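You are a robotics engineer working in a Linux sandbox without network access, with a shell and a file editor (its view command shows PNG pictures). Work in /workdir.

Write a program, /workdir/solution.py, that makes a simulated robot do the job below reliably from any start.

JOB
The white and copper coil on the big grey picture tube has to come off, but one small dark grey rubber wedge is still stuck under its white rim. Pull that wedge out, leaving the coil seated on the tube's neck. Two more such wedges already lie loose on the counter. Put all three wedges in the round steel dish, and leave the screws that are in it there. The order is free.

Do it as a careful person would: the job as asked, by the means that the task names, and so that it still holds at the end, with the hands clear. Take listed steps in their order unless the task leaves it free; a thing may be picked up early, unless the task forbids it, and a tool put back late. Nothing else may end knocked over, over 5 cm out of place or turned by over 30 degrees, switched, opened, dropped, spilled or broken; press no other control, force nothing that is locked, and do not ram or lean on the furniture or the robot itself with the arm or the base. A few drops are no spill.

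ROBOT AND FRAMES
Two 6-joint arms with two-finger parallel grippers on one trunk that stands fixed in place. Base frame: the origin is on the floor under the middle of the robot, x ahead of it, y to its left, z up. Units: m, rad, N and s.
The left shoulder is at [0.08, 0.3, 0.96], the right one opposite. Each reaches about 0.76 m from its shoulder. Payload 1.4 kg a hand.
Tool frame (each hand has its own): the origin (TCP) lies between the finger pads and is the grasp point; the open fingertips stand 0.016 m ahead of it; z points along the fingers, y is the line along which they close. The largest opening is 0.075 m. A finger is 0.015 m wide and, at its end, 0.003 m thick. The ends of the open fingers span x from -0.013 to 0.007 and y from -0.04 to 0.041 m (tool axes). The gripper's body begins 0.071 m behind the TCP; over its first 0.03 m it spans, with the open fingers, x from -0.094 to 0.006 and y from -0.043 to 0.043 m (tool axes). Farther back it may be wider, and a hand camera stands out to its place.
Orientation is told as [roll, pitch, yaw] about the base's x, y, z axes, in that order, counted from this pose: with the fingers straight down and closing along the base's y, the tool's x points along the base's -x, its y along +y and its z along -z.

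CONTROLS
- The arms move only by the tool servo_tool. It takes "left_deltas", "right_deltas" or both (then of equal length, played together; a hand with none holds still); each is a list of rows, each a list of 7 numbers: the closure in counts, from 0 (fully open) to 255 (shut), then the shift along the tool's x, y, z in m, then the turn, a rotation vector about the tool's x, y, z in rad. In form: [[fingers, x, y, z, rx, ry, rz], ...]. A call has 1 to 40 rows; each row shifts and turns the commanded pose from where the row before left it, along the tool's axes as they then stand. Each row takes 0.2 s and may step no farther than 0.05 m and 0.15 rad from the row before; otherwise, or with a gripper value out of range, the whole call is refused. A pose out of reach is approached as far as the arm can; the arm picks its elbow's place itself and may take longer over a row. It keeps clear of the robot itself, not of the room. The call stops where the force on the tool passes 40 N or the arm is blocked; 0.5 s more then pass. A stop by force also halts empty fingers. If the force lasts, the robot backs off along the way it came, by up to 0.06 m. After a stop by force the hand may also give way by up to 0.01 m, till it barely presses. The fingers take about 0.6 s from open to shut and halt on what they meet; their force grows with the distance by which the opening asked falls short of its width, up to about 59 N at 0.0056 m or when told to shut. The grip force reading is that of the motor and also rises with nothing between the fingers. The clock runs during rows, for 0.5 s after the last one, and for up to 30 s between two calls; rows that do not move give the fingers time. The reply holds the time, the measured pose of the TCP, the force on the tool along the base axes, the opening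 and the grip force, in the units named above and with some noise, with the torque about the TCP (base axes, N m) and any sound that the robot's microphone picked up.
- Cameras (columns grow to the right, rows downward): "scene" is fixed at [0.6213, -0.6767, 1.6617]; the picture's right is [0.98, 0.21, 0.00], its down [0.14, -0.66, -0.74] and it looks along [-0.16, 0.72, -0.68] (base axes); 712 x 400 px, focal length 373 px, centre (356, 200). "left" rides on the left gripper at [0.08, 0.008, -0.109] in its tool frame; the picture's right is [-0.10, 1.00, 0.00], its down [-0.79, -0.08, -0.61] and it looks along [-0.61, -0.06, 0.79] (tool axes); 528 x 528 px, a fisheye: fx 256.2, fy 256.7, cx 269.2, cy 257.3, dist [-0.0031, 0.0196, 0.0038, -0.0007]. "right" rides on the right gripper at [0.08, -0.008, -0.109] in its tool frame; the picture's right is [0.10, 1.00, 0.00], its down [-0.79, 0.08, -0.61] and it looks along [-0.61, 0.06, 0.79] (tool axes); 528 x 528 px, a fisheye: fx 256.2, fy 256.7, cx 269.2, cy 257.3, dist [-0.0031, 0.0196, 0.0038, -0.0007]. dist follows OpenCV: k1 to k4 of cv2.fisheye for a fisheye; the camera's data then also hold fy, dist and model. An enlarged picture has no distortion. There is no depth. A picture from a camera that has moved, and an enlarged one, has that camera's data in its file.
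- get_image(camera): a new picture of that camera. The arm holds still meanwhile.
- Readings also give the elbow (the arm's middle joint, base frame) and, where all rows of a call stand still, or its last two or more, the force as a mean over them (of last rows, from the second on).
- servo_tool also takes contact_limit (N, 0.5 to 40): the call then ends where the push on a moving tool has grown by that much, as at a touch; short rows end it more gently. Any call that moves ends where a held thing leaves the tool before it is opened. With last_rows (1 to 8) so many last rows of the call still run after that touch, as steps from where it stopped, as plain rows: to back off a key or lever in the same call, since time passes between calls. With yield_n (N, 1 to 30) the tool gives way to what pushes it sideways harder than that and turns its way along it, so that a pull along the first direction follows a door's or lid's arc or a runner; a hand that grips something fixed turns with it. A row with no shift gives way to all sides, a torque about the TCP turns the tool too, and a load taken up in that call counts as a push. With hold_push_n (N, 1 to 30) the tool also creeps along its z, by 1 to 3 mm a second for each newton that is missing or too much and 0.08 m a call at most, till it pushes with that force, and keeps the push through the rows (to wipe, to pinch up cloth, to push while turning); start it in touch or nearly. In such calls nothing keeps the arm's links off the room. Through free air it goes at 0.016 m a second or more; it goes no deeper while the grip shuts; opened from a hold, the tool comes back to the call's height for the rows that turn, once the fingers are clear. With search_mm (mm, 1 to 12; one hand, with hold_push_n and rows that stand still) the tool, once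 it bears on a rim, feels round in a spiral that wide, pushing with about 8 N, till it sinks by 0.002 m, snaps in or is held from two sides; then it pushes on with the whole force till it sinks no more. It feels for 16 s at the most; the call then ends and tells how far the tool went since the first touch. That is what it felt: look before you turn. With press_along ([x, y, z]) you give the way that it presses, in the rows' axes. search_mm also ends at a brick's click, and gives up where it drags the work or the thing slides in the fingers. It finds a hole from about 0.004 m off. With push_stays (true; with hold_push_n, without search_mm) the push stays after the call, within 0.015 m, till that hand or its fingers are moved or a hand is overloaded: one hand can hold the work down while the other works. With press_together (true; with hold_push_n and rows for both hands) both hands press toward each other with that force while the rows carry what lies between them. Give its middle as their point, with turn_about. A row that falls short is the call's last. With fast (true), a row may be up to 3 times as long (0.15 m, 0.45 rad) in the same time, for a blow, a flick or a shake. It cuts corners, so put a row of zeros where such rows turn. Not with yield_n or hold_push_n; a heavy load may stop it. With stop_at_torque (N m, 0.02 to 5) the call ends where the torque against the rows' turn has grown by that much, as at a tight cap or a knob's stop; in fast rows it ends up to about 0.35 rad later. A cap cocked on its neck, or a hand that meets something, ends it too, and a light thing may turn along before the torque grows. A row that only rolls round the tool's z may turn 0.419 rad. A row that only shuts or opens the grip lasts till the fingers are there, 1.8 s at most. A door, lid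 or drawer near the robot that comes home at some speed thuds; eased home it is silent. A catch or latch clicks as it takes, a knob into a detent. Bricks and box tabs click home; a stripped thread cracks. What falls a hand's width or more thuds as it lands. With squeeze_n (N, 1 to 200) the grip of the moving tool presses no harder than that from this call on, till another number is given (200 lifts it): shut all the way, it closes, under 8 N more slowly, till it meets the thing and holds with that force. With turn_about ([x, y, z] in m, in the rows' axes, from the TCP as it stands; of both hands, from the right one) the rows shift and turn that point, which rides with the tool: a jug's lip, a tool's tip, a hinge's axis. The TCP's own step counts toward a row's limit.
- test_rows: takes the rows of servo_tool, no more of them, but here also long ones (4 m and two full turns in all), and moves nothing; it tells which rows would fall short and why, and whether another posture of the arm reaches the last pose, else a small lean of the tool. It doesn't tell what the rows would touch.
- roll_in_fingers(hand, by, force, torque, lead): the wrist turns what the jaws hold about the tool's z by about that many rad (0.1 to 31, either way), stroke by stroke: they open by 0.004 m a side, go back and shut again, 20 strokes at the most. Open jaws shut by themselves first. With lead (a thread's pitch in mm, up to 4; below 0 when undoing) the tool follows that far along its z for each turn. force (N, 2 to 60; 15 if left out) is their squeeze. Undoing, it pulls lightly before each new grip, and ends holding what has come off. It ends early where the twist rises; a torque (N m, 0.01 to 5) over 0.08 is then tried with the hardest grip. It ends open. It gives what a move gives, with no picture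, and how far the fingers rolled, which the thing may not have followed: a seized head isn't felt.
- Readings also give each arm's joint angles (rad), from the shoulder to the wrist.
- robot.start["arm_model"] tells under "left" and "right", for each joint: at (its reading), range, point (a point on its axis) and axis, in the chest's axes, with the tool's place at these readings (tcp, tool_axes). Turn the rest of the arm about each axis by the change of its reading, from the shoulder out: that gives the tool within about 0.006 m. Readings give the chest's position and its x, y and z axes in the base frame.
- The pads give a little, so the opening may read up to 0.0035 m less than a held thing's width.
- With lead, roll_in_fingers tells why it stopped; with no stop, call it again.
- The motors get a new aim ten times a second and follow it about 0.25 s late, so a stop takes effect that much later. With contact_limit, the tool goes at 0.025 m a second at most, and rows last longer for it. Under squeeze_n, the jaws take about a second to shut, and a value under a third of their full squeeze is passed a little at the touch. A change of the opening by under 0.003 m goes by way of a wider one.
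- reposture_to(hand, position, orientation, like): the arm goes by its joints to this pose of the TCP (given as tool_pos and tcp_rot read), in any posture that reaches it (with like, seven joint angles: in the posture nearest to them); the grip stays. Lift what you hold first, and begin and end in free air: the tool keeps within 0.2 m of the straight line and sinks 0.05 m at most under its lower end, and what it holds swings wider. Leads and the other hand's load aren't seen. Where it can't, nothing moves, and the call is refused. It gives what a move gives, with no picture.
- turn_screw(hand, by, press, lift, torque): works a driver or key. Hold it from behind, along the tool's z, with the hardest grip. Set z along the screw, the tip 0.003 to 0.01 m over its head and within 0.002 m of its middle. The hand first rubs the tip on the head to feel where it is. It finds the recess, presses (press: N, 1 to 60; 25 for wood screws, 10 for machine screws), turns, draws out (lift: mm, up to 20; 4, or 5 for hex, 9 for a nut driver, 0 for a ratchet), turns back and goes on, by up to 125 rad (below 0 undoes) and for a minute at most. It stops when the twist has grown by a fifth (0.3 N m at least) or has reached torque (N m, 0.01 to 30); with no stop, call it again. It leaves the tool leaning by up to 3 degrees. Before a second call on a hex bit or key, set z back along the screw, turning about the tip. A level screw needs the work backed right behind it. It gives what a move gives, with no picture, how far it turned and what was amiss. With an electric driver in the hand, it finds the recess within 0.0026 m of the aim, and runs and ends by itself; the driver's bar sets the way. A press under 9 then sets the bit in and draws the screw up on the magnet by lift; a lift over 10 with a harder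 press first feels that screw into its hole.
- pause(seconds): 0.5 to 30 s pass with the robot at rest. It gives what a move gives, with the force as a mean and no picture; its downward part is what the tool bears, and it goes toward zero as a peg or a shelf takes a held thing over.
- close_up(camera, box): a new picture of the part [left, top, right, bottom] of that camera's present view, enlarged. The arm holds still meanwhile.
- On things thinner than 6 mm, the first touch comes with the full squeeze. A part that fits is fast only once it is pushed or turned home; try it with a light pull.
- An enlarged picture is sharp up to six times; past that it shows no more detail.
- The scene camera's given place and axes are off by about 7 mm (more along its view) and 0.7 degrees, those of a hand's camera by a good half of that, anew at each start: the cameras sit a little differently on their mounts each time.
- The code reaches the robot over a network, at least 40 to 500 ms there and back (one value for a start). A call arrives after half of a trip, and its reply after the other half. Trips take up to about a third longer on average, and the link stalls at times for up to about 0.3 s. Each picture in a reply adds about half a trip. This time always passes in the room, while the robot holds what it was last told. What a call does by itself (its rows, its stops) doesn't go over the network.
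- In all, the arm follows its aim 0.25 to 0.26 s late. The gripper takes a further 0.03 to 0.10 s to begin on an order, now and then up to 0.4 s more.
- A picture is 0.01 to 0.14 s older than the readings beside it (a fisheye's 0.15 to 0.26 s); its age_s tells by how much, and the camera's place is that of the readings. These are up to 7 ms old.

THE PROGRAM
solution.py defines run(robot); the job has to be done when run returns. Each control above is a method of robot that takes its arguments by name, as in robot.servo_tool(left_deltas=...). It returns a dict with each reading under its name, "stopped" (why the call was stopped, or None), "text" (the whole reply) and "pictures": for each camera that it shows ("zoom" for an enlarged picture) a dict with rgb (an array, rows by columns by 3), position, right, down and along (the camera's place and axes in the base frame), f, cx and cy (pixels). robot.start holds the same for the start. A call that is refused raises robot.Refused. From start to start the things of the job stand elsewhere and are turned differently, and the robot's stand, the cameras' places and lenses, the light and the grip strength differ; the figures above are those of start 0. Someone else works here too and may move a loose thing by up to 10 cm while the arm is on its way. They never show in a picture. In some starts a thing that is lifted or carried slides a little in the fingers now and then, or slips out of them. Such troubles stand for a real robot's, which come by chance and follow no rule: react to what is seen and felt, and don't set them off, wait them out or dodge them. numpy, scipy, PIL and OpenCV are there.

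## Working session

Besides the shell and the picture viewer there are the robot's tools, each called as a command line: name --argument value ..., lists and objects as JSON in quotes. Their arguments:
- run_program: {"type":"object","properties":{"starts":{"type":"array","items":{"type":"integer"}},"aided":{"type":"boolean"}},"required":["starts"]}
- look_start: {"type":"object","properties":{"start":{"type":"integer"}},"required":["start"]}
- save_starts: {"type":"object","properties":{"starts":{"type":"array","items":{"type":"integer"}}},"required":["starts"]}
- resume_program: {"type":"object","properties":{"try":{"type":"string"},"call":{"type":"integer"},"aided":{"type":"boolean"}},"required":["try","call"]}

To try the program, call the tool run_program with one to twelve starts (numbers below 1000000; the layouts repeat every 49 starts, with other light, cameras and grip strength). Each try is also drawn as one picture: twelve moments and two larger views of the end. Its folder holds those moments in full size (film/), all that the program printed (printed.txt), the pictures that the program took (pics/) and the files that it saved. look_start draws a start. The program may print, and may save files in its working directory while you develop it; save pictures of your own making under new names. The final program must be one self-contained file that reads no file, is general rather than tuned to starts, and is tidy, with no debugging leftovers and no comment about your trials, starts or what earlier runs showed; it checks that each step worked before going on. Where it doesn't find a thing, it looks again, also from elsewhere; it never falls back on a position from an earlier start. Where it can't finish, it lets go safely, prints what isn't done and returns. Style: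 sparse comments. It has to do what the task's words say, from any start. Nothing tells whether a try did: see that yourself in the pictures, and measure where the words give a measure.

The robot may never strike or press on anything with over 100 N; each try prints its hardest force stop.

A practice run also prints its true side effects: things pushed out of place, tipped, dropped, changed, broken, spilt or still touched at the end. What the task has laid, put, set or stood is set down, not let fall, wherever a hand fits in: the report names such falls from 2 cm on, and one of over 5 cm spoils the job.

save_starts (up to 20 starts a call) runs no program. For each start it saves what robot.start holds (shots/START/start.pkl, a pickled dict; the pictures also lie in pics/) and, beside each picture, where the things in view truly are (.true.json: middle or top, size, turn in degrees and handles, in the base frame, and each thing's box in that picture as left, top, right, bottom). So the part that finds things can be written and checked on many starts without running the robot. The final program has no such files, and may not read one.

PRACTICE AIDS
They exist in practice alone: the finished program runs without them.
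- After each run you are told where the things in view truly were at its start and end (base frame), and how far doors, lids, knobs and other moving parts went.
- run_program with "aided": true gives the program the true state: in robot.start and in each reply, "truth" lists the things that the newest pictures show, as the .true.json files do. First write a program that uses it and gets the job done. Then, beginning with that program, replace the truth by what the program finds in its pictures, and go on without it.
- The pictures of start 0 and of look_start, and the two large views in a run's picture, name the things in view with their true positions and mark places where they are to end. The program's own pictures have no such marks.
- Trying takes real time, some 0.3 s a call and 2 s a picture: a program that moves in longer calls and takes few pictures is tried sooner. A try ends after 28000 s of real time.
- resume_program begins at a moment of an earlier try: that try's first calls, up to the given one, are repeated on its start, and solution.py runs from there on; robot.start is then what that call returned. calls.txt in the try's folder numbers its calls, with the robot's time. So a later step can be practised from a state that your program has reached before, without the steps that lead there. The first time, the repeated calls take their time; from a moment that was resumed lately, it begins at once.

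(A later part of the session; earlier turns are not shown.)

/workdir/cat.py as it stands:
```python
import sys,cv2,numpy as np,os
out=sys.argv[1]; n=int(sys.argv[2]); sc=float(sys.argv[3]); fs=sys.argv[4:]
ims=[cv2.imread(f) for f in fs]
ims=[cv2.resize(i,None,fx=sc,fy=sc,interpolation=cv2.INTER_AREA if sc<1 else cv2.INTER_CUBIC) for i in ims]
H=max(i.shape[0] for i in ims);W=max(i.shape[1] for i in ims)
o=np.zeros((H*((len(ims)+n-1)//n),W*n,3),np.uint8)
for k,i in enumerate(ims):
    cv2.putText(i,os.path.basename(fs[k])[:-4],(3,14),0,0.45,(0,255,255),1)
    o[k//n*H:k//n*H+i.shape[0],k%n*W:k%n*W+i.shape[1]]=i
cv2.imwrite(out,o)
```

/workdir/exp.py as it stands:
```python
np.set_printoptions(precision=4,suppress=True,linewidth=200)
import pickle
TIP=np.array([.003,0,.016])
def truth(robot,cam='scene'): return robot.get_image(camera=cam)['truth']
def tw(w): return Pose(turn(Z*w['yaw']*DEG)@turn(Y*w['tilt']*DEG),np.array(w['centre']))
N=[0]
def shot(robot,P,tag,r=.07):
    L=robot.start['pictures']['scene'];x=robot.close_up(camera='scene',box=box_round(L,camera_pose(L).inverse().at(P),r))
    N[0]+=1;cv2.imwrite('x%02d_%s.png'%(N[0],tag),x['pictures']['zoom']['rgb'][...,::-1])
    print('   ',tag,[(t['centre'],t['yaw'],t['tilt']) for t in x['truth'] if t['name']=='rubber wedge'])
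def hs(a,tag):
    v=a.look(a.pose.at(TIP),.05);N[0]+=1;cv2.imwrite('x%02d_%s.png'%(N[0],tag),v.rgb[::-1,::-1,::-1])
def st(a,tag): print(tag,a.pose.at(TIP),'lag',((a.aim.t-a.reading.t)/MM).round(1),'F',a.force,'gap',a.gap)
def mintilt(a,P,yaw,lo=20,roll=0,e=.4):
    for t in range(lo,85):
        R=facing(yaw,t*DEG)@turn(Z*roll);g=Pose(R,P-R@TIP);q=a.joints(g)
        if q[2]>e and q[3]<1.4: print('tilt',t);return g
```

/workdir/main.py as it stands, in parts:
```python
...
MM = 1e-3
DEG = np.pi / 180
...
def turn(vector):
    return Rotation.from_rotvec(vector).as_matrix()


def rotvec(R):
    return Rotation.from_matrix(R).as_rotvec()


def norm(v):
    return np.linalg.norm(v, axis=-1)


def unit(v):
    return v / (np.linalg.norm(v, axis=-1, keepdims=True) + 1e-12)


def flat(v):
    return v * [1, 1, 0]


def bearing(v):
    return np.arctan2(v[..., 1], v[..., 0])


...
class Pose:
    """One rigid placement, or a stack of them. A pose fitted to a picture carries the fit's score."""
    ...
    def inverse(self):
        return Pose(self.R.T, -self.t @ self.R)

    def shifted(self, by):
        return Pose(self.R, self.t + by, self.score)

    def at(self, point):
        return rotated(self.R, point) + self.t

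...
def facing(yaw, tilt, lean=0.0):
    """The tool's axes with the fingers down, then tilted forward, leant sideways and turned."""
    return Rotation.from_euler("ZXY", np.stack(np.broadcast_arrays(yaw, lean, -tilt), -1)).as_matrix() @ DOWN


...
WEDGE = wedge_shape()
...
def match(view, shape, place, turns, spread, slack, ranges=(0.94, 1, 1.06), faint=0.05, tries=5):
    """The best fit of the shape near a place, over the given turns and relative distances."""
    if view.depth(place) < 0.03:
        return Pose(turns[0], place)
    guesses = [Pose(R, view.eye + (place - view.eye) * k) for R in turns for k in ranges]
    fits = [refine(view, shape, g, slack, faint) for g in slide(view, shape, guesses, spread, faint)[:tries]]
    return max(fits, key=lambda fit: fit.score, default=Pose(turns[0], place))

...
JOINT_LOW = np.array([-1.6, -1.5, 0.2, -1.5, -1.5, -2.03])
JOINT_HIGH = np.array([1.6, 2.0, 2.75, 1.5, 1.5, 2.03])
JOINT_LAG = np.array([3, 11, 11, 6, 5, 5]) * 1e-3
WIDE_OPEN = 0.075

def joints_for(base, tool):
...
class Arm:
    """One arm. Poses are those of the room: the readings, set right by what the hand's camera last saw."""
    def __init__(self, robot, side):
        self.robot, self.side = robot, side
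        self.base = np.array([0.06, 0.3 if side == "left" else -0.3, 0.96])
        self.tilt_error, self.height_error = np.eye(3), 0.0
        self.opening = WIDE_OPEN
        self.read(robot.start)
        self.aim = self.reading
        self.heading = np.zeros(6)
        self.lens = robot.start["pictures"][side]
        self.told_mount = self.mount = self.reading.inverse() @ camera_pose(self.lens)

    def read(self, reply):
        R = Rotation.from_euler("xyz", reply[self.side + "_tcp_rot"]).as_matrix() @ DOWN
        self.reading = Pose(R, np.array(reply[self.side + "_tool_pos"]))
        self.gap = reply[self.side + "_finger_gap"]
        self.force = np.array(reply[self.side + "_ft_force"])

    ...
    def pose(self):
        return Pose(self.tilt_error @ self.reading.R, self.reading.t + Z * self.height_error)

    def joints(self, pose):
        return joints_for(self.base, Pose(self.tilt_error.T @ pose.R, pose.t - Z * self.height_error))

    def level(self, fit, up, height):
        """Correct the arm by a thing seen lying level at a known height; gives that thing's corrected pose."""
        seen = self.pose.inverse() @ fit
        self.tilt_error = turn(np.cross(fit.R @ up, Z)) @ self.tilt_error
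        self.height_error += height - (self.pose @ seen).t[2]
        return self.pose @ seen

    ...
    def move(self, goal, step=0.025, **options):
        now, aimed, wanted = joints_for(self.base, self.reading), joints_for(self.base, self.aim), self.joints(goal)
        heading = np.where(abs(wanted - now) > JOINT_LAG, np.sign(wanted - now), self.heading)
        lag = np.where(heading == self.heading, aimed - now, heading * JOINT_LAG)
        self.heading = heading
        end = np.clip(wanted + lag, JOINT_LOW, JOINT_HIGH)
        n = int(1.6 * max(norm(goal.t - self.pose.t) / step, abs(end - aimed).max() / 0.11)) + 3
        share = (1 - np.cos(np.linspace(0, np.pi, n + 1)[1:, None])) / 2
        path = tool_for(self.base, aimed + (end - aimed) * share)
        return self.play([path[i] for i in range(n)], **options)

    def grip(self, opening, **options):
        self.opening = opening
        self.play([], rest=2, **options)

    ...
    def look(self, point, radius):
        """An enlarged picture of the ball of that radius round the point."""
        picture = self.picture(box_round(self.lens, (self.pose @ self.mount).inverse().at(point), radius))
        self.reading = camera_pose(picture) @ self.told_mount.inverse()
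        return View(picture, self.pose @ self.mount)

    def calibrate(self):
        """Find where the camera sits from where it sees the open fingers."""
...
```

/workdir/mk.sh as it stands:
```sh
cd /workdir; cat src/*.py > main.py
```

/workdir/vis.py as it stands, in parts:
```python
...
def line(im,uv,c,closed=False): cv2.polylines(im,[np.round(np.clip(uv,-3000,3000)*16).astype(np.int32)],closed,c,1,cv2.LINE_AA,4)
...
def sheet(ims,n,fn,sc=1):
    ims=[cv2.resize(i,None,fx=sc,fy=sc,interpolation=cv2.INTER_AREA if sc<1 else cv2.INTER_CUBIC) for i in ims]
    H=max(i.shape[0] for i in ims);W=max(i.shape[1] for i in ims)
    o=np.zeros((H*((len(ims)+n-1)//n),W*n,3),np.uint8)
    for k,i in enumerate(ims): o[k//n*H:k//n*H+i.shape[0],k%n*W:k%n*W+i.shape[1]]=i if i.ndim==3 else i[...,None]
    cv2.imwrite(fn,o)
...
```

run_program --starts '[0,22]' --aided true

```text
start 0: the program ran to its end; ended at 312 s after 291 calls; force stops 0; side effects: none; picture: runs/012_start0/film.png
truly, at the start (base frame, m): rubber wedge middle [0.651, 0.219, 1.05], turned -167.0 degrees; steel parts dish middle [0.52, -0.06, 0.921], turned -90.0 degrees; rubber wedge middle [0.638, -0.104, 0.907], turned 99.0 degrees; rubber wedge middle [0.654, -0.309, 0.906], turned -162.0 degrees; enamel mug middle [0.52, -0.455, 0.94], turned -180.0 degrees; tube screw middle [0.52, -0.086, 0.925], turned -90.0 degrees; tube screw middle [0.497, -0.047, 0.925], turned -10.0 degrees; tube screw middle [0.543, -0.047, 0.925], turned -50.0 degrees; water bottle middle [0.64, -0.455, 1.006], turned -90.0 degrees; stove kettle middle [0.545, -0.605, 1.012], turned 180.0 degrees; kettle lid middle [0.528, -0.605, 1.037], turned 180.0 degrees; lid middle [0.64, -0.455,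 1.11], turned -90.0 degrees; picture tube middle [0.766, 0.25, 1.066], turned -60.0 degrees
truly, at the end (base frame, m): rubber wedge middle [0.651, 0.219, 1.05], turned -167.0 degrees; steel parts dish middle [0.52, -0.06, 0.921], turned -90.0 degrees; rubber wedge middle [0.638, -0.104, 0.907], turned 99.0 degrees; rubber wedge middle [0.654, -0.309, 0.906], turned -162.0 degrees; degaussing lead middle [0.779, 0.301, 1.006]; deflection yoke middle [0.74, 0.24, 1.11], turned -60.0 degrees; picture tube middle [0.766, 0.25, 1.066], turned -60.0 degrees; yoke lead middle [0.859, 0.36, 1.004]; enamel mug middle [0.52, -0.455, 0.94], turned -180.0 degrees; tube screw middle [0.52, -0.086, 0.925], turned -90.0 degrees; tube screw middle [0.497, -0.047, 0.925], turned -10.0 degrees; tube screw middle [0.543, -0.047, 0.925], turned -50.0 degrees; water bottle middle [0.64, -0.455, 1.006], turned -90.0 degrees; stove kettle middle [0.545, -0.605, 1.012], turned 180.0 degrees; kettle lid middle [0.528, -0.605, 1.037], turned 180.0 degrees; yoke plug middle [0.97, 0.4, 0.905], turned -90.0 degrees
tilt 47

start 22: the program ran to its end; ended at 272 s after 291 calls; force stops 0; side effects: none; picture: runs/012_start22/film.png
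truly, at the start (base frame, m): rubber wedge middle [0.701, 0.169, 1.05], turned -167.0 degrees; steel parts dish middle [0.57, -0.11, 0.921], turned -90.0 degrees; rubber wedge middle [0.735, -0.268, 0.907], turned -86.0 degrees; rubber wedge middle [0.578, -0.226, 0.906], turned -114.0 degrees; tube screw middle [0.57, -0.136, 0.925], turned -90.0 degrees; tube screw middle [0.547, -0.097, 0.925], turned -10.0 degrees; enamel mug middle [0.57, -0.505, 0.94], turned -180.0 degrees; tube screw middle [0.593, -0.097, 0.925], turned -50.0 degrees; water bottle middle [0.69, -0.505, 1.006], turned -90.0 degrees; stove kettle middle [0.595, -0.655, 1.012], turned 180.0 degrees; picture tube middle [0.816, 0.2, 1.066], turned -60.0 degrees; kettle lid middle [0.578, -0.655, 1.037], turned 180.0 degrees; lid middle [0.69, -0.505, 1.11], turned -90.0 degrees
truly, at the end (base frame, m): rubber wedge middle [0.701, 0.169, 1.05], turned -167.0 degrees; steel parts dish middle [0.57, -0.11, 0.921], turned -90.0 degrees; rubber wedge middle [0.735, -0.268, 0.907], turned -86.0 degrees; rubber wedge middle [0.578, -0.226, 0.906], turned -114.0 degrees; tube screw middle [0.57, -0.136, 0.925], turned -90.0 degrees; tube screw middle [0.547, -0.097, 0.925], turned -10.0 degrees; enamel mug middle [0.57, -0.505, 0.94], turned -180.0 degrees; tube screw middle [0.593, -0.097, 0.925], turned -50.0 degrees; degaussing lead middle [0.829, 0.251, 1.006]; deflection yoke middle [0.79, 0.19, 1.11], turned -60.0 degrees; picture tube middle [0.816, 0.2, 1.066], turned -60.0 degrees; yoke clamp screw middle [0.794, 0.164, 1.159], turned to 0.0 degrees (shut 0.0, open 1080.0); water bottle middle [0.69, -0.505, 1.006], turned -90.0 degrees; stove kettle middle [0.595, -0.655, 1.012],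 turned 180.0 degrees; kettle lid middle [0.578, -0.655, 1.037], turned 180.0 degrees; lid middle [0.69, -0.505, 1.11], turned -90.0 degrees
truly, parts that move: yoke clamp screw turns from 0 (shut) to 1080 (open) degrees: 0 at the start, 0 to 0 on the way, 0 at the end
tilt 47
```

View /workdir/v/b.png

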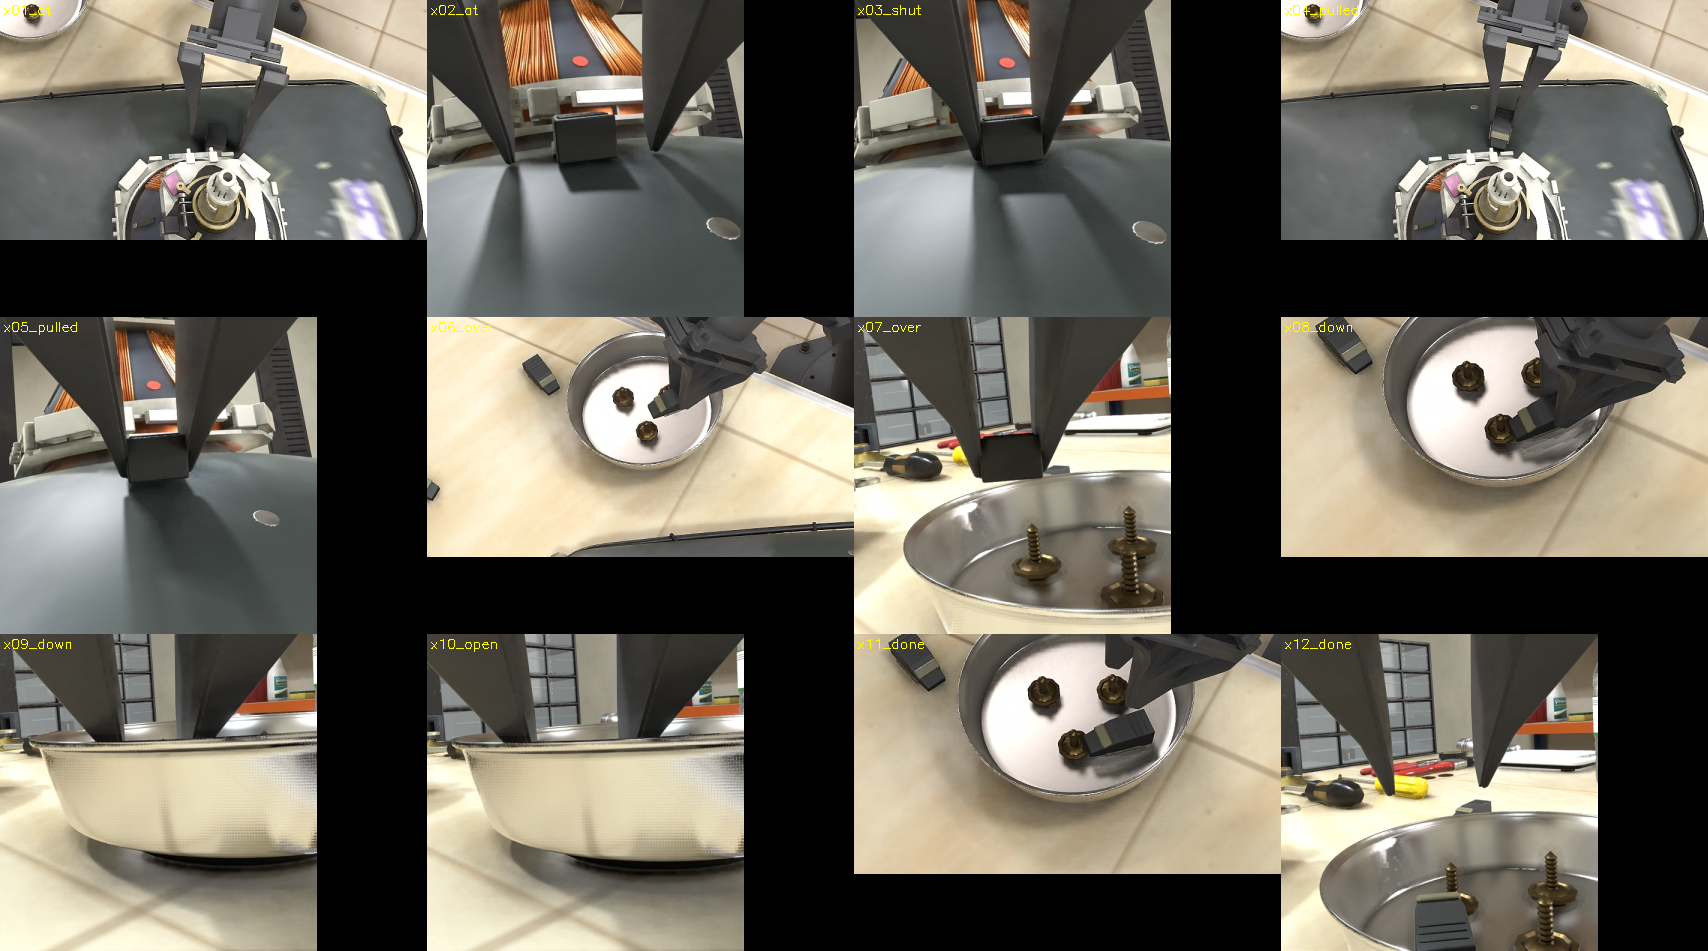

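```bash
cd /workdir && cat > plot.py <<'E'
import numpy as np,cv2
def plot(ys,W=480,H=260,txt=''):
    im=np.full((H,W,3),255,np.uint8);lo=min(map(np.min,ys));hi=max(map(np.max,ys))
    for g in np.arange(np.ceil(lo/10)*10,hi,10): y=int(H-10-(g-lo)/(hi-lo)*(H-20));cv2.line(im,(0,y),(W,y),(220,220,220))
    for y,c in zip(ys,[(0,0,0),(0,0,255),(120,60,0),(255,160,0),(0,100,0),(0,220,0)]):
        cv2.polylines(im,[np.c_[np.linspace(5,W-5,len(y)),H-10-(y-lo)/(hi-lo)*(H-20)].astype(np.int32)],False,c,1,cv2.LINE_AA)
    cv2.putText(im,txt,(3,14),0,.45,(0,0,0));return im
E
cat > s4.py <<'E'
from plot import *;from vis import sheet
ims=[]
for s in(0,22):
    O=np.load(f'runs/012_start{s}/o.npy')*1e3
    for k,j in((0,1),(1,2),(2,3),(3,1),(3,2),(3,3)):
        o=O[k];ims.append(plot([o[:,j]-o[0,j],o[:,6+j]-o[0,j]],txt=f'{s} exp{k} J{j+1}'))
sheet(ims,3,'v/a.png')
E
python3 s4.py
```

```text
(no output)
```

View /workdir/v/a.png

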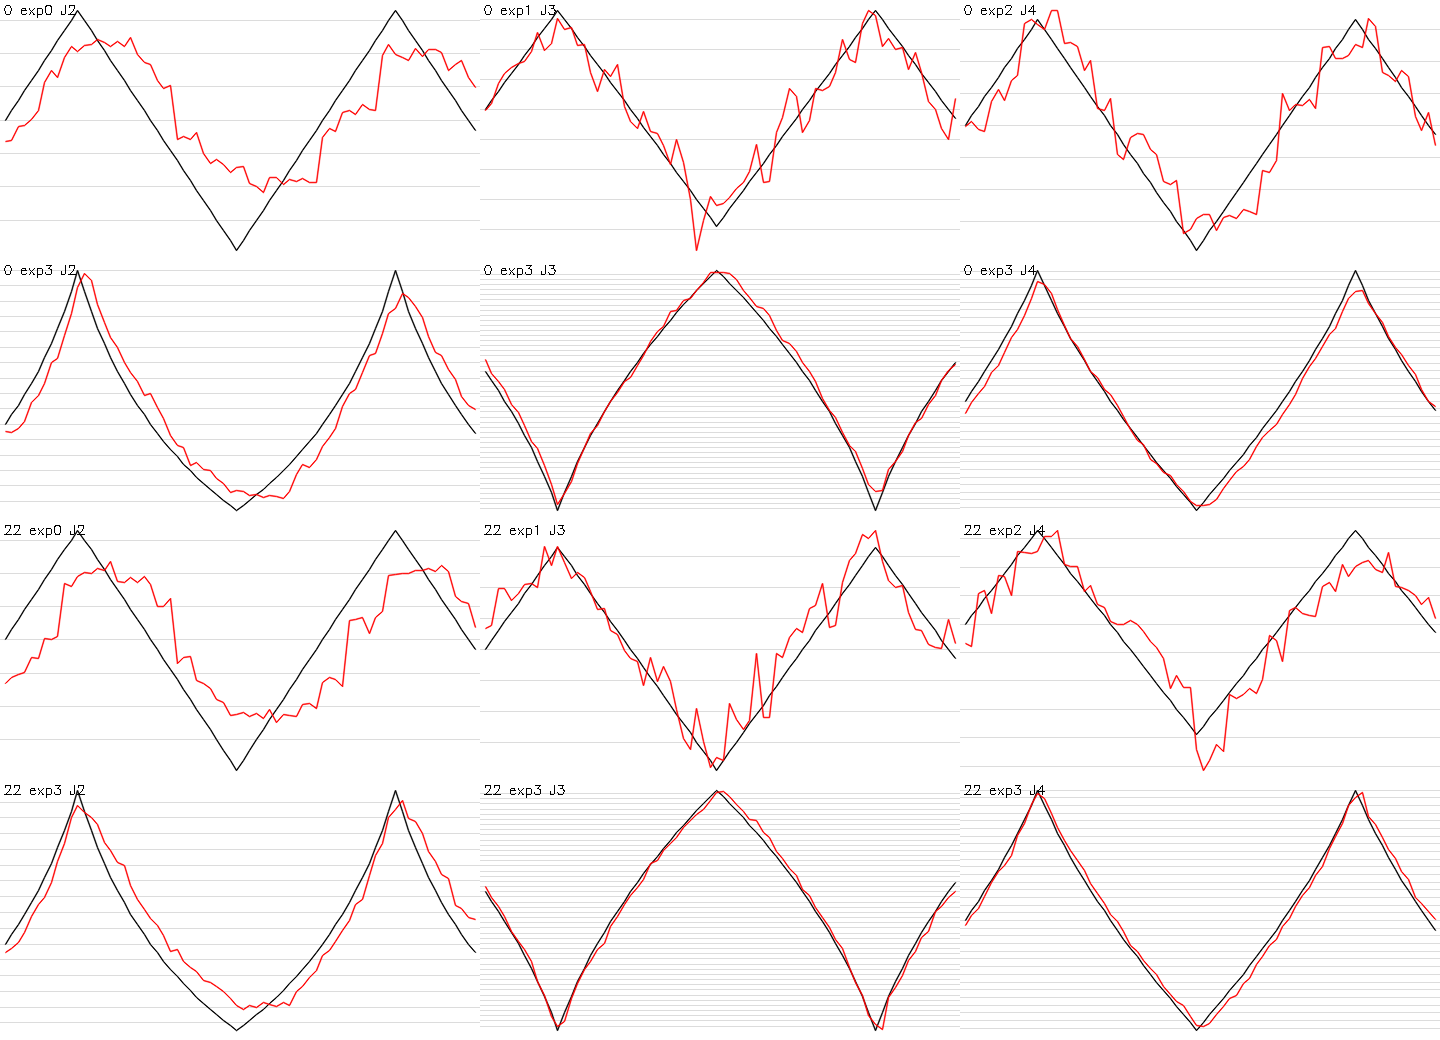

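```bash
cd /workdir && python3 - <<'E'
d=open('src/d_arm.py').read()
i=d.index("        now, aimed, wanted");j=d.index("        n = int(1.6")
d=d[:i]+"        aimed, end = joints_for(self.base, self.aim), np.clip(self.joints(goal), JOINT_LOW, JOINT_HIGH)\n"+d[j:]
d=d.replace("        self.heading = np.zeros(6)\n","").replace("JOINT_LAG = np.array([3, 11, 11, 6, 5, 5]) * 1e-3\n","")
open('src/d_arm.py','w').write(d)
E
cat >> exp.py <<'E'
YAWS=[turn(Z*y*DEG) for y in range(0,360,10)]
def see(a,P,spread=.04):
    f=match(a.look(P,spread+.02),WEDGE,P,YAWS,spread,np.array([3,3,10])*DEG)
    if f.score>.45: f=a.level(f,Z,.9065)
    print('   see',round(f.score,2),'tip in wedge',(f.inverse().at(a.pose.at(TIP))/MM).round(1),'herr',round(a.height_error/MM,1),(rotvec(a.tilt_error)/DEG).round(1))
    return f
def nearest(robot,P): return tw(min([t for t in truth(robot)+truth(robot,'right') if t['name']=='rubber wedge'],key=lambda t:norm(np.array(t['centre'])-P)))
def tip(R,P): return Pose(R,P-R@TIP)
E
cat > body.py <<'E'
def run(robot):
    a=Arm(robot,'right');a.calibrate()
    a.move(Pose(facing(0,10*DEG),a.pose.t+[0,0,.12]));a.move(Pose(facing(12*DEG,30*DEG),np.array([.42,-.22,1.12])))
    W=nearest(robot,np.array([.654,-.309,.9]))
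    def grasp(off,tilt,op,x=.005,lean=0):
        nonlocal W
        W=nearest(robot,W.t);y=bearing(W.R@X)+off*DEG;y=(y+np.pi/2)%np.pi-np.pi/2;a.opening=op
        print('GRASP off',off,'yaw',y/DEG,'lean',lean)
        R=mintilt(a,W.t,y,tilt).R if not lean else facing(y,tilt*DEG,lean*DEG)
        for z in(.95,.925,.888):
            a.move(tip(R,flat(W.at(X*x))+Z*z),step=.025 if z>.94 else .01);st(a,'app');W=see(a,W.t)
        a.grip(0);st(a,'shut');a.move(a.pose.shifted(Z*.04));st(a,'lift');hs(a,f'o{off}');shot(robot,W.t,f'o{off}')
    def put(P,dyaw):
        R=turn(Z*dyaw*DEG)@a.pose.R
        a.move(tip(R,np.array([*P,.94])));a.move(tip(R,np.array([*P,.888])),step=.01);st(a,'put');a.grip(a.gap+.012);a.move(a.pose.shifted(Z*.05));shot(robot,np.array([*P,.9]),'put');W.t=np.array([*P,.9065])
    grasp(0,20,.05);put((.56,-.25),25)
    grasp(90,20,.07,0);put((.56,-.25),0)
    grasp(-25,20,.06,0);put((.56,-.25),25)
    grasp(-40,20,.07,0);put((.56,-.25),35)
    grasp(-70,20,.075,0);put((.56,-.25),0)
    grasp(0,35,.04,lean=-15);put((.56,-.25),0)
    grasp(90,40,.07,0);put((.64,-.25),45)
    for roll,tilt,beyond,op in((0,46,.016,.02),(0,35,0,0),(-90,50,.02,0)):
        W=nearest(robot,W.t);u=unit(flat(W.t-a.base));a.opening=.075;R=facing(bearing(u),tilt*DEG)@turn(Z*roll*DEG);print('RAKE',roll,tilt,beyond)
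        a.move(tip(R,W.t+Z*.05));W=see(a,W.t);a.opening=op
        P=flat(W.t+u*beyond);a.move(tip(R,P+Z*.94));a.move(tip(R,P+Z*.888),step=.01);st(a,'down');shot(robot,W.t,'r0')
        a.move(tip(R,P+Z*.888-u*.04),step=.008);st(a,'raked');shot(robot,W.t,'r1');a.move(a.pose.shifted(Z*.05))
E
sh mk.sh; cat main.py exp.py body.py > solution.py
```

```text
(no output)
```

run_program --starts '[0]' --aided true

```text
start 0: the program ran to its end; ended at 247 s after 154 calls; force stops 0; side effects: none; picture: runs/013_start0/film.png
truly, at the start (base frame, m): rubber wedge middle [0.651, 0.219, 1.05], turned -167.0 degrees; steel parts dish middle [0.52, -0.06, 0.921], turned -90.0 degrees; rubber wedge middle [0.638, -0.104, 0.907], turned 99.0 degrees; rubber wedge middle [0.654, -0.309, 0.906], turned -162.0 degrees; enamel mug middle [0.52, -0.455, 0.94], turned -180.0 degrees; tube screw middle [0.52, -0.086, 0.925], turned -90.0 degrees; tube screw middle [0.497, -0.047, 0.925], turned -10.0 degrees; tube screw middle [0.543, -0.047, 0.925], turned -50.0 degrees; water bottle middle [0.64, -0.455, 1.006], turned -90.0 degrees; stove kettle middle [0.545, -0.605, 1.012], turned 180.0 degrees; kettle lid middle [0.528, -0.605, 1.037], turned 180.0 degrees; lid middle [0.64, -0.455, 1.11], turned -90.0 degrees; picture tube middle [0.766, 0.25, 1.066], turned -60.0 degrees
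truly, at the end (base frame, m): rubber wedge middle [0.651, 0.219, 1.05], turned -167.0 degrees; steel parts dish middle [0.52, -0.06, 0.921], turned -91.0 degrees; rubber wedge middle [0.638, -0.104, 0.907], turned 99.0 degrees; rubber wedge middle [0.575, -0.251, 0.906], turned -125.0 degrees; tube screw middle [0.52, -0.086, 0.925], turned -91.0 degrees; tube screw middle [0.543, -0.047, 0.925], turned -51.0 degrees; enamel mug middle [0.52, -0.455, 0.94], turned -180.0 degrees; water bottle middle [0.64, -0.455, 1.006], turned -90.0 degrees; tube screw middle [0.498, -0.047, 0.925], turned -11.0 degrees; cross-head screwdriver middle [0.903, -0.26, 0.913], turned 0.0 degrees; lid middle [0.64, -0.455, 1.11], turned -90.0 degrees; flat screwdriver middle [0.928, -0.18, 0.912], turned 0.0 degrees; tube washer middle [0.915, -0.345, 0.901], turned -90.0 degrees; tube washer middle [0.923, -0.379, 0.901], turned -40.0 degrees; tube washer middle [0.915, -0.413, 0.901], turned 10.0 degrees; tube screw middle [0.98, -0.25, 0.911], turned -90.0 degrees
7.0, 17), ([0.638, -0.104, 0.907], 99.0, 0), ([0.562, -0.252, 0.906], -149.0, 0)]
GRASP off 90 yaw -58.99999999999999 lean 0
tilt 40
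app [ 0.562  -0.2525  0.953 ] lag [ 0.1  0.6 -3. ] F [4.1 0.9 2. ] gap 0.0695
   see 0.68 tip in wedge [ 2.   3.3 43.9] herr -2.5 [ 3.9  0.2 -0.1]
app [ 0.561  -0.2489  0.9195] lag [0.4 0.2 5.4] F [8.1 3.9 3.2] gap 0.0695
   see 0.63 tip in wedge [ 1.1 -1.3 12.3] herr -3.5 [ 2.2 -0.9 -0.1]
app [ 0.5641 -0.2486  0.9018] lag [ -0.8  -1.4 -13.8] F [6.4 2.7 6.5] gap 0.0696
   see 0.66 tip in wedge [-2.5 -2.2 -3.4] herr -2.6 [ 2.  -1.  -0.1]
shut [ 0.5626 -0.2498  0.9026] lag [  0.6  -0.3 -13.6] F [-0.5  0.6  4.5] gap 0.0409
lift [ 0.5625 -0.2496  0.9443] lag [ 0.2 -0.1 -1.7] F [-5.7 -1.7 -1.7] gap 0.0409
    o90 [([0.651, 0.219, 1.05], -167.0, 17), ([0.638, -0.104, 0.907], 99.0, 0), ([0.563, -0.251, 0.948], -149.0, 0)]
put [ 0.6406 -0.2492  0.9011] lag [ -0.4  -0.9 -13. ] F [4.2 2.2 4.9] gap 0.0409
    put [([0.651, 0.219, 1.05], -167.0, 17), ([0.638, -0.104, 0.907], 99.0, 0), ([0.642, -0.25, 0.906], -106.0, 0)]
RAKE 0 46 0.016
   see 0.62 tip in wedge [-1.3 -3.1 43.9] herr -0.9 [ 2.5  0.5 -0.1]
down [ 0.665  -0.2469  0.9036] lag [ -4.5  -1.8 -15.3] F [ 1.5 -0.1  3. ] gap 0.0198
    r0 [([0.651, 0.219, 1.05], -167.0, 17), ([0.638, -0.104, 0.907], 99.0, 0), ([0.643, -0.251, 0.908], -106.0, 8)]
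raked [ 0.6381 -0.2496  0.905 ] lag [-16.9  -2.6 -16.3] F [ 8.6  1.  -0.2] gap 0.0198
    r1 [([0.651, 0.219, 1.05], -167.0, 17), ([0.638, -0.104, 0.907], 99.0, 0), ([0.614, -0.249, 0.906], -121.0, 0)]
RAKE 0 35 0
   see 0.62 tip in wedge [ 3.6 -0.4 56.1] herr 1.4 [ 2.6  1.  -0.1]
down [ 0.6146 -0.2464  0.9138] lag [ -2.5   0.9 -25.6] F [1.6 0.5 8.2] gap 0.0
    r0 [([0.651, 0.219, 1.05], -167.0, 17), ([0.638, -0.104, 0.907], 99.0, 0), ([0.609, -0.248, 0.906], -122.0, 0)]
raked [ 0.5961 -0.2437  0.9136] lag [-22.7  -5.3 -24.8] F [5.3 0.9 4.3] gap 0.0
    r1 [([0.651, 0.219, 1.05], -167.0, 17), ([0.638, -0.104, 0.907], 99.0, 0), ([0.607, -0.248, 0.908], -123.0, 8)]
RAKE -90 50 0.02
   see 0.65 tip in wedge [ 1.6  2.6 38.6] herr -4.4 [ 2.6  0.4 -0.1]
down [ 0.6326 -0.2425  0.9029] lag [ -4.5  -0.3 -14.5] F [-1.8 -0.5  3. ] gap 0.0001
    r0 [([0.651, 0.219, 1.05], -167.0, 17), ([0.638, -0.104, 0.907], 99.0, 0), ([0.608, -0.248, 0.906], -123.0, 0)]
raked [ 0.6015 -0.2442  0.9041] lag [-12.9  -2.2 -15.3] F [5.1 0.6 1.1] gap 0.0001
    r1 [([0.651, 0.219, 1.05], -167.0, 17), ([0.638, -0.104, 0.907], 99.0, 0), ([0.579, -0.251, 0.906], -124.0, 0)]
```

```bash
cd /workdir && cat runs/013_start0/printed.txt | sed 's/(\[0.651, 0.219, 1.05\], -167.0, 17), //; s/(\[0.638, -0.104, 0.907\], 99.0, 0)//' ; python3 cat.py v/b.png 6 .45 runs/013_start0/x*_[or]*.png
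```

```text
GRASP off 0 yaw 18.0 lean 0
tilt 36
app [ 0.6351 -0.3095  0.9251] lag [ 0.7 -0.3 -4.3] F [6.8 0.  1.1] gap 0.0501
   see 0.65 tip in wedge [18.  -6.3 16.5] herr -2.0 [ 2.8 -2.1  0. ]
app [ 0.6375 -0.3109  0.9018] lag [ 0.2  1.9 -1.3] F [-5.1 -0.1 -1.2] gap 0.0501
   see 0.71 tip in wedge [17.1 -1.3 -4.2] herr -1.5 [ 3.8 -1.7 -0. ]
app [ 0.6446 -0.3097  0.9   ] lag [  4.7   3.  -12.1] F [ 5.  -1.2  6.1] gap 0.0501
   see 0.72 tip in wedge [11.5  0.6 -4.9] herr 0.4 [ 3.   0.8 -0.1]
shut [ 0.6469 -0.3084  0.9015] lag [  2.    1.5 -11.9] F [ 0.2 -0.4  3.9] gap 0.0171
lift [ 0.6306 -0.3095  0.9081] lag [0.6 1.6 1.3] F [-7.9  0.7 -2. ] gap 0.0171
[ WARN:0@22.580] global loadsave.cpp:1063 imwrite_ Unsupported depth image for selected encoder is fallbacked to CV_8U.
    o0 [, ([0.639, -0.308, 0.912], -163.0, 6)]
put [ 0.5608 -0.2522  0.9034] lag [ -0.5   2.2 -15.3] F [-0.2 -0.3  5.5] gap 0.0171
    put [, ([0.566, -0.248, 0.906], -138.0, 0)]
GRASP off 90 yaw -47.99999999999999 lean 0
tilt 20
app [ 0.5561 -0.2501  0.9039] lag [ 0.6  0.8 -5.6] F [-4.6 -1.9 -0.3] gap 0.0694
   see 0.63 tip in wedge [ 9.8 -4.2 -2.9] herr 0.2 [ 4.   0.7 -0.1]
app [ 0.5623 -0.2474  0.9189] lag [0.9 1.2 2.3] F [-2.6 -0.7 -1.3] gap 0.0694
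   see 0.64 tip in wedge [ 3.9 -0.8 11.4] herr -1.0 [ 4.2  0.4 -0.1]
app [ 0.5644 -0.2468  0.9008] lag [  1.6   1.3 -12.8] F [5.3 1.  5.6] gap 0.0694
   see 0.62 tip in wedge [ 2.1 -1.2 -4.5] herr 0.2 [ 4.1  0.7 -0.1]
shut [ 0.5649 -0.247   0.9019] lag [  1.1   1.4 -12.7] F [-5.  -1.1  2.2] gap 0.0408
lift [ 0.5641 -0.2472  0.9031] lag [ -7.5  -1.1 -10.6] F [2.9 0.6 1.4] gap 0.0408
    o90 [, ([0.565, -0.249, 0.907], -139.0, 3)]
put [ 0.5646 -0.2487  0.9023] lag [ -4.1  -1.2 -14.2] F [4.6 1.4 5.3] gap 0.0408
    put [, ([0.563, -0.251, 0.906], -138.0, 0)]
GRASP off -25 yaw 17.00000000000001 lean 0
tilt 20
app [ 0.5622 -0.2503  0.9439] lag [ 0.6 -0.8  6. ] F [11.3  1.6  2.8] gap 0.0599
   see 0.65 tip in wedge [ 3.5 -2.9 38.2] herr 1.4 [ 2.1  0.3 -0.1]
app [ 0.5659 -0.2495  0.9204] lag [ 0.6 -1.   4.6] F [6.9 1.5 1.9] gap 0.0599
   see 0.63 tip in wedge [-1.5 -0.2 12.1] herr -0.5 [ 3.6  0.9 -0.1]
app [ 0.5651 -0.2493  0.9006] lag [ -0.3  -0.  -12.6] F [0.4 0.2 4.9] gap 0.0599
   see 0.63 tip in wedge [ 2.6 -2.  -2.6] herr 2.7 [ 2.9  1.4 -0.1]
shut [ 0.5637 -0.2448  0.9036] lag [  0.9  -4.6 -12.4] F [1.3 1.  4.8] gap 0.0172
lift [ 0.563  -0.2446  0.9444] lag [ 0.7 -0.2 -0.8] F [-8.  -0.7 -2.7] gap 0.0172
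    o-25 [, ([0.56, -0.246, 0.947], -161.0, 1)]
put [ 0.5609 -0.249   0.9033] lag [ -0.6  -1.  -15.3] F [6.3 1.9 7.9] gap 0.017
    put [, ([0.559, -0.253, 0.906], -138.0, 0)]
GRASP off -40 yaw 2.0000000000000027 lean 0
tilt 20
app [ 0.5575 -0.2534  0.9433] lag [1.2 0.4 6.7] F [8.1 0.3 1.9] gap 0.0703
   see 0.68 tip in wedge [ 4.2 -0.9 35.3] herr 1.3 [ 2.5  0.7 -0.1]
app [ 0.5602 -0.2523  0.9218] lag [1.  1.4 3.2] F [ 7.6 -0.9  2. ] gap 0.0703
   see 0.68 tip in wedge [ 2.1  0.1 15. ] herr 1.3 [ 2.4  0.4 -0.1]
app [ 0.562  -0.2519  0.9022] lag [ -0.1   1.7 -14.2] F [6.4 0.2 7.4] gap 0.0703
   see 0.63 tip in wedge [ 1.   1.  -3.5] herr 2.4 [ 2.4  0.3 -0.1]
shut [ 0.5644 -0.2518  0.9033] lag [ -2.2   1.7 -14.1] F [-0.8 -0.3  4.4] gap 0.0169
lift [ 0.564  -0.2525  0.9454] lag [ 0.5  0.7 -2. ] F [-6.7 -1.1 -2.5] gap 0.017
    o-40 [, ([0.558, -0.253, 0.948], 177.0, 1)]
put [ 0.5598 -0.2498  0.9029] lag [  0.6  -0.2 -14.9] F [3.6 1.1 6. ] gap 0.017
    put [, ([0.554, -0.253, 0.906], -148.0, 0)]
GRASP off -70 yaw -38.0 lean 0
tilt 20
app [ 0.5545 -0.2536  0.9536] lag [-0.4  0.6 -3.6] F [-5.7 -1.7 -1.6] gap 0.075
   see 0.61 tip in wedge [ 1.2  2.5 44.3] herr -0.2 [ 3.8  0.2 -0.1]
app [ 0.5522 -0.2512  0.9197] lag [1.7 1.1 5.2] F [-9.1 -2.1 -4.2] gap 0.075
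   see 0.59 tip in wedge [ 1.8 -1.  13.1] herr -0.5 [ 4.   0.6 -0.1]
app [ 0.5552 -0.2519  0.9008] lag [ -0.5   1.1 -12.8] F [8.1 1.9 8.6] gap 0.075
   see 0.62 tip in wedge [-0.6  0.1 -4.8] herr 0.2 [ 3.7  0.6 -0.1]
shut [ 0.5564 -0.251   0.9019] lag [ -1.6   0.1 -13.1] F [3.7 0.7 6.1] gap 0.0435
lift [ 0.5562 -0.2517  0.9432] lag [ 0.2  0.7 -1.3] F [-8.8 -1.6 -3.8] gap 0.0435
    o-70 [, ([0.556, -0.252, 0.947], -147.0, 1)]
put [ 0.5619 -0.2505  0.9022] lag [ -1.6   0.5 -14.2] F [5.3 1.1 6.4] gap 0.0435
    put [, ([0.561, -0.251, 0.906], -147.0, 0)]
GRASP off 0 yaw 33.00000000000001 lean -15
app [ 0.5565 -0.2535  0.9449] lag [ 0.1 -0.3  5. ] F [4.6 0.6 0.2] gap 0.0404
   see 0.61 tip in wedge [ 6.4 -1.7 36.3] herr -2.1 [ 1.9  0.6 -0.1]
app [ 0.5583 -0.2535  0.9282] lag [-0.1 -0.5 -3.2] F [2.  1.1 0.9] gap 0.0404
   see 0.52 tip in wedge [ 4.3 -0.3 21.4] herr -2.3 [ 2.1  0.6 -0.1]
app [ 0.5599 -0.2538  0.9055] lag [ -1.6   0.4 -17.4] F [-0.8  1.   7.4] gap 0.0404
   see 0.62 tip in wedge [4.7 0.7 1.3] herr -0.2 [ 3.2 -0.8 -0.1]
shut [ 0.5625 -0.2524  0.9057] lag [ -3.8  -0.6 -15.2] F [1.  0.6 5.1] gap 0.0178
lift [ 0.561  -0.2528  0.9361] lag [1.3 0.4 9.4] F [-1.  -0.2 -2.6] gap 0.0172
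    o0 [, ([0.56, -0.251, 0.937], -148.0, 10)]
put [ 0.5618 -0.2504  0.9059] lag [ -1.5   0.5 -17.7] F [3.6 0.5 7.5] gap 0.0172
    put [, ([0.562, -0.252, 0.906], -149.0, 0)]
GRASP off 90 yaw -58.99999999999999 lean 0
tilt 40
app [ 0.562  -0.2525  0.953 ] lag [ 0.1  0.6 -3. ] F [4.1 0.9 2. ] gap 0.0695
   see 0.68 tip in wedge [ 2.   3.3 43.9] herr -2.5 [ 3.9  0.2 -0.1]
app [ 0.561  -0.2489  0.9195] lag [0.4 0.2 5.4] F [8.1 3.9 3.2] gap 0.0695
   see 0.63 tip in wedge [ 1.1 -1.3 12.3] herr -3.5 [ 2.2 -0.9 -0.1]
app [ 0.5641 -0.2486  0.9018] lag [ -0.8  -1.4 -13.8] F [6.4 2.7 6.5] gap 0.0696
   see 0.66 tip in wedge [-2.5 -2.2 -3.4] herr -2.6 [ 2.  -1.  -0.1]
shut [ 0.5626 -0.2498  0.9026] lag [  0.6  -0.3 -13.6] F [-0.5  0.6  4.5] gap 0.0409
lift [ 0.5625 -0.2496  0.9443] lag [ 0.2 -0.1 -1.7] F [-5.7 -1.7 -1.7] gap 0.0409
    o90 [, ([0.563, -0.251, 0.948], -149.0, 0)]
put [ 0.6406 -0.2492  0.9011] lag [ -0.4  -0.9 -13. ] F [4.2 2.2 4.9] gap 0.0409
    put [, ([0.642, -0.25, 0.906], -106.0, 0)]
RAKE 0 46 0.016
   see 0.62 tip in wedge [-1.3 -3.1 43.9] herr -0.9 [ 2.5  0.5 -0.1]
down [ 0.665  -0.2469  0.9036] lag [ -4.5  -1.8 -15.3] F [ 1.5 -0.1  3. ] gap 0.0198
    r0 [, ([0.643, -0.251, 0.908], -106.0, 8)]
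raked [ 0.6381 -0.2496  0.905 ] lag [-16.9  -2.6 -16.3] F [ 8.6  1.  -0.2] gap 0.0198
    r1 [, ([0.614, -0.249, 0.906], -121.0, 0)]
RAKE 0 35 0
   see 0.62 tip in wedge [ 3.6 -0.4 56.1] herr 1.4 [ 2.6  1.  -0.1]
down [ 0.6146 -0.2464  0.9138] lag [ -2.5   0.9 -25.6] F [1.6 0.5 8.2] gap 0.0
    r0 [, ([0.609, -0.248, 0.906], -122.0, 0)]
raked [ 0.5961 -0.2437  0.9136] lag [-22.7  -5.3 -24.8] F [5.3 0.9 4.3] gap 0.0
    r1 [, ([0.607, -0.248, 0.908], -123.0, 8)]
RAKE -90 50 0.02
   see 0.65 tip in wedge [ 1.6  2.6 38.6] herr -4.4 [ 2.6  0.4 -0.1]
down [ 0.6326 -0.2425  0.9029] lag [ -4.5  -0.3 -14.5] F [-1.8 -0.5  3. ] gap 0.0001
    r0 [, ([0.608, -0.248, 0.906], -123.0, 0)]
raked [ 0.6015 -0.2442  0.9041] lag [-12.9  -2.2 -15.3] F [5.1 0.6 1.1] gap 0.0001
    r1 [, ([0.579, -0.251, 0.906], -124.0, 0)]
```

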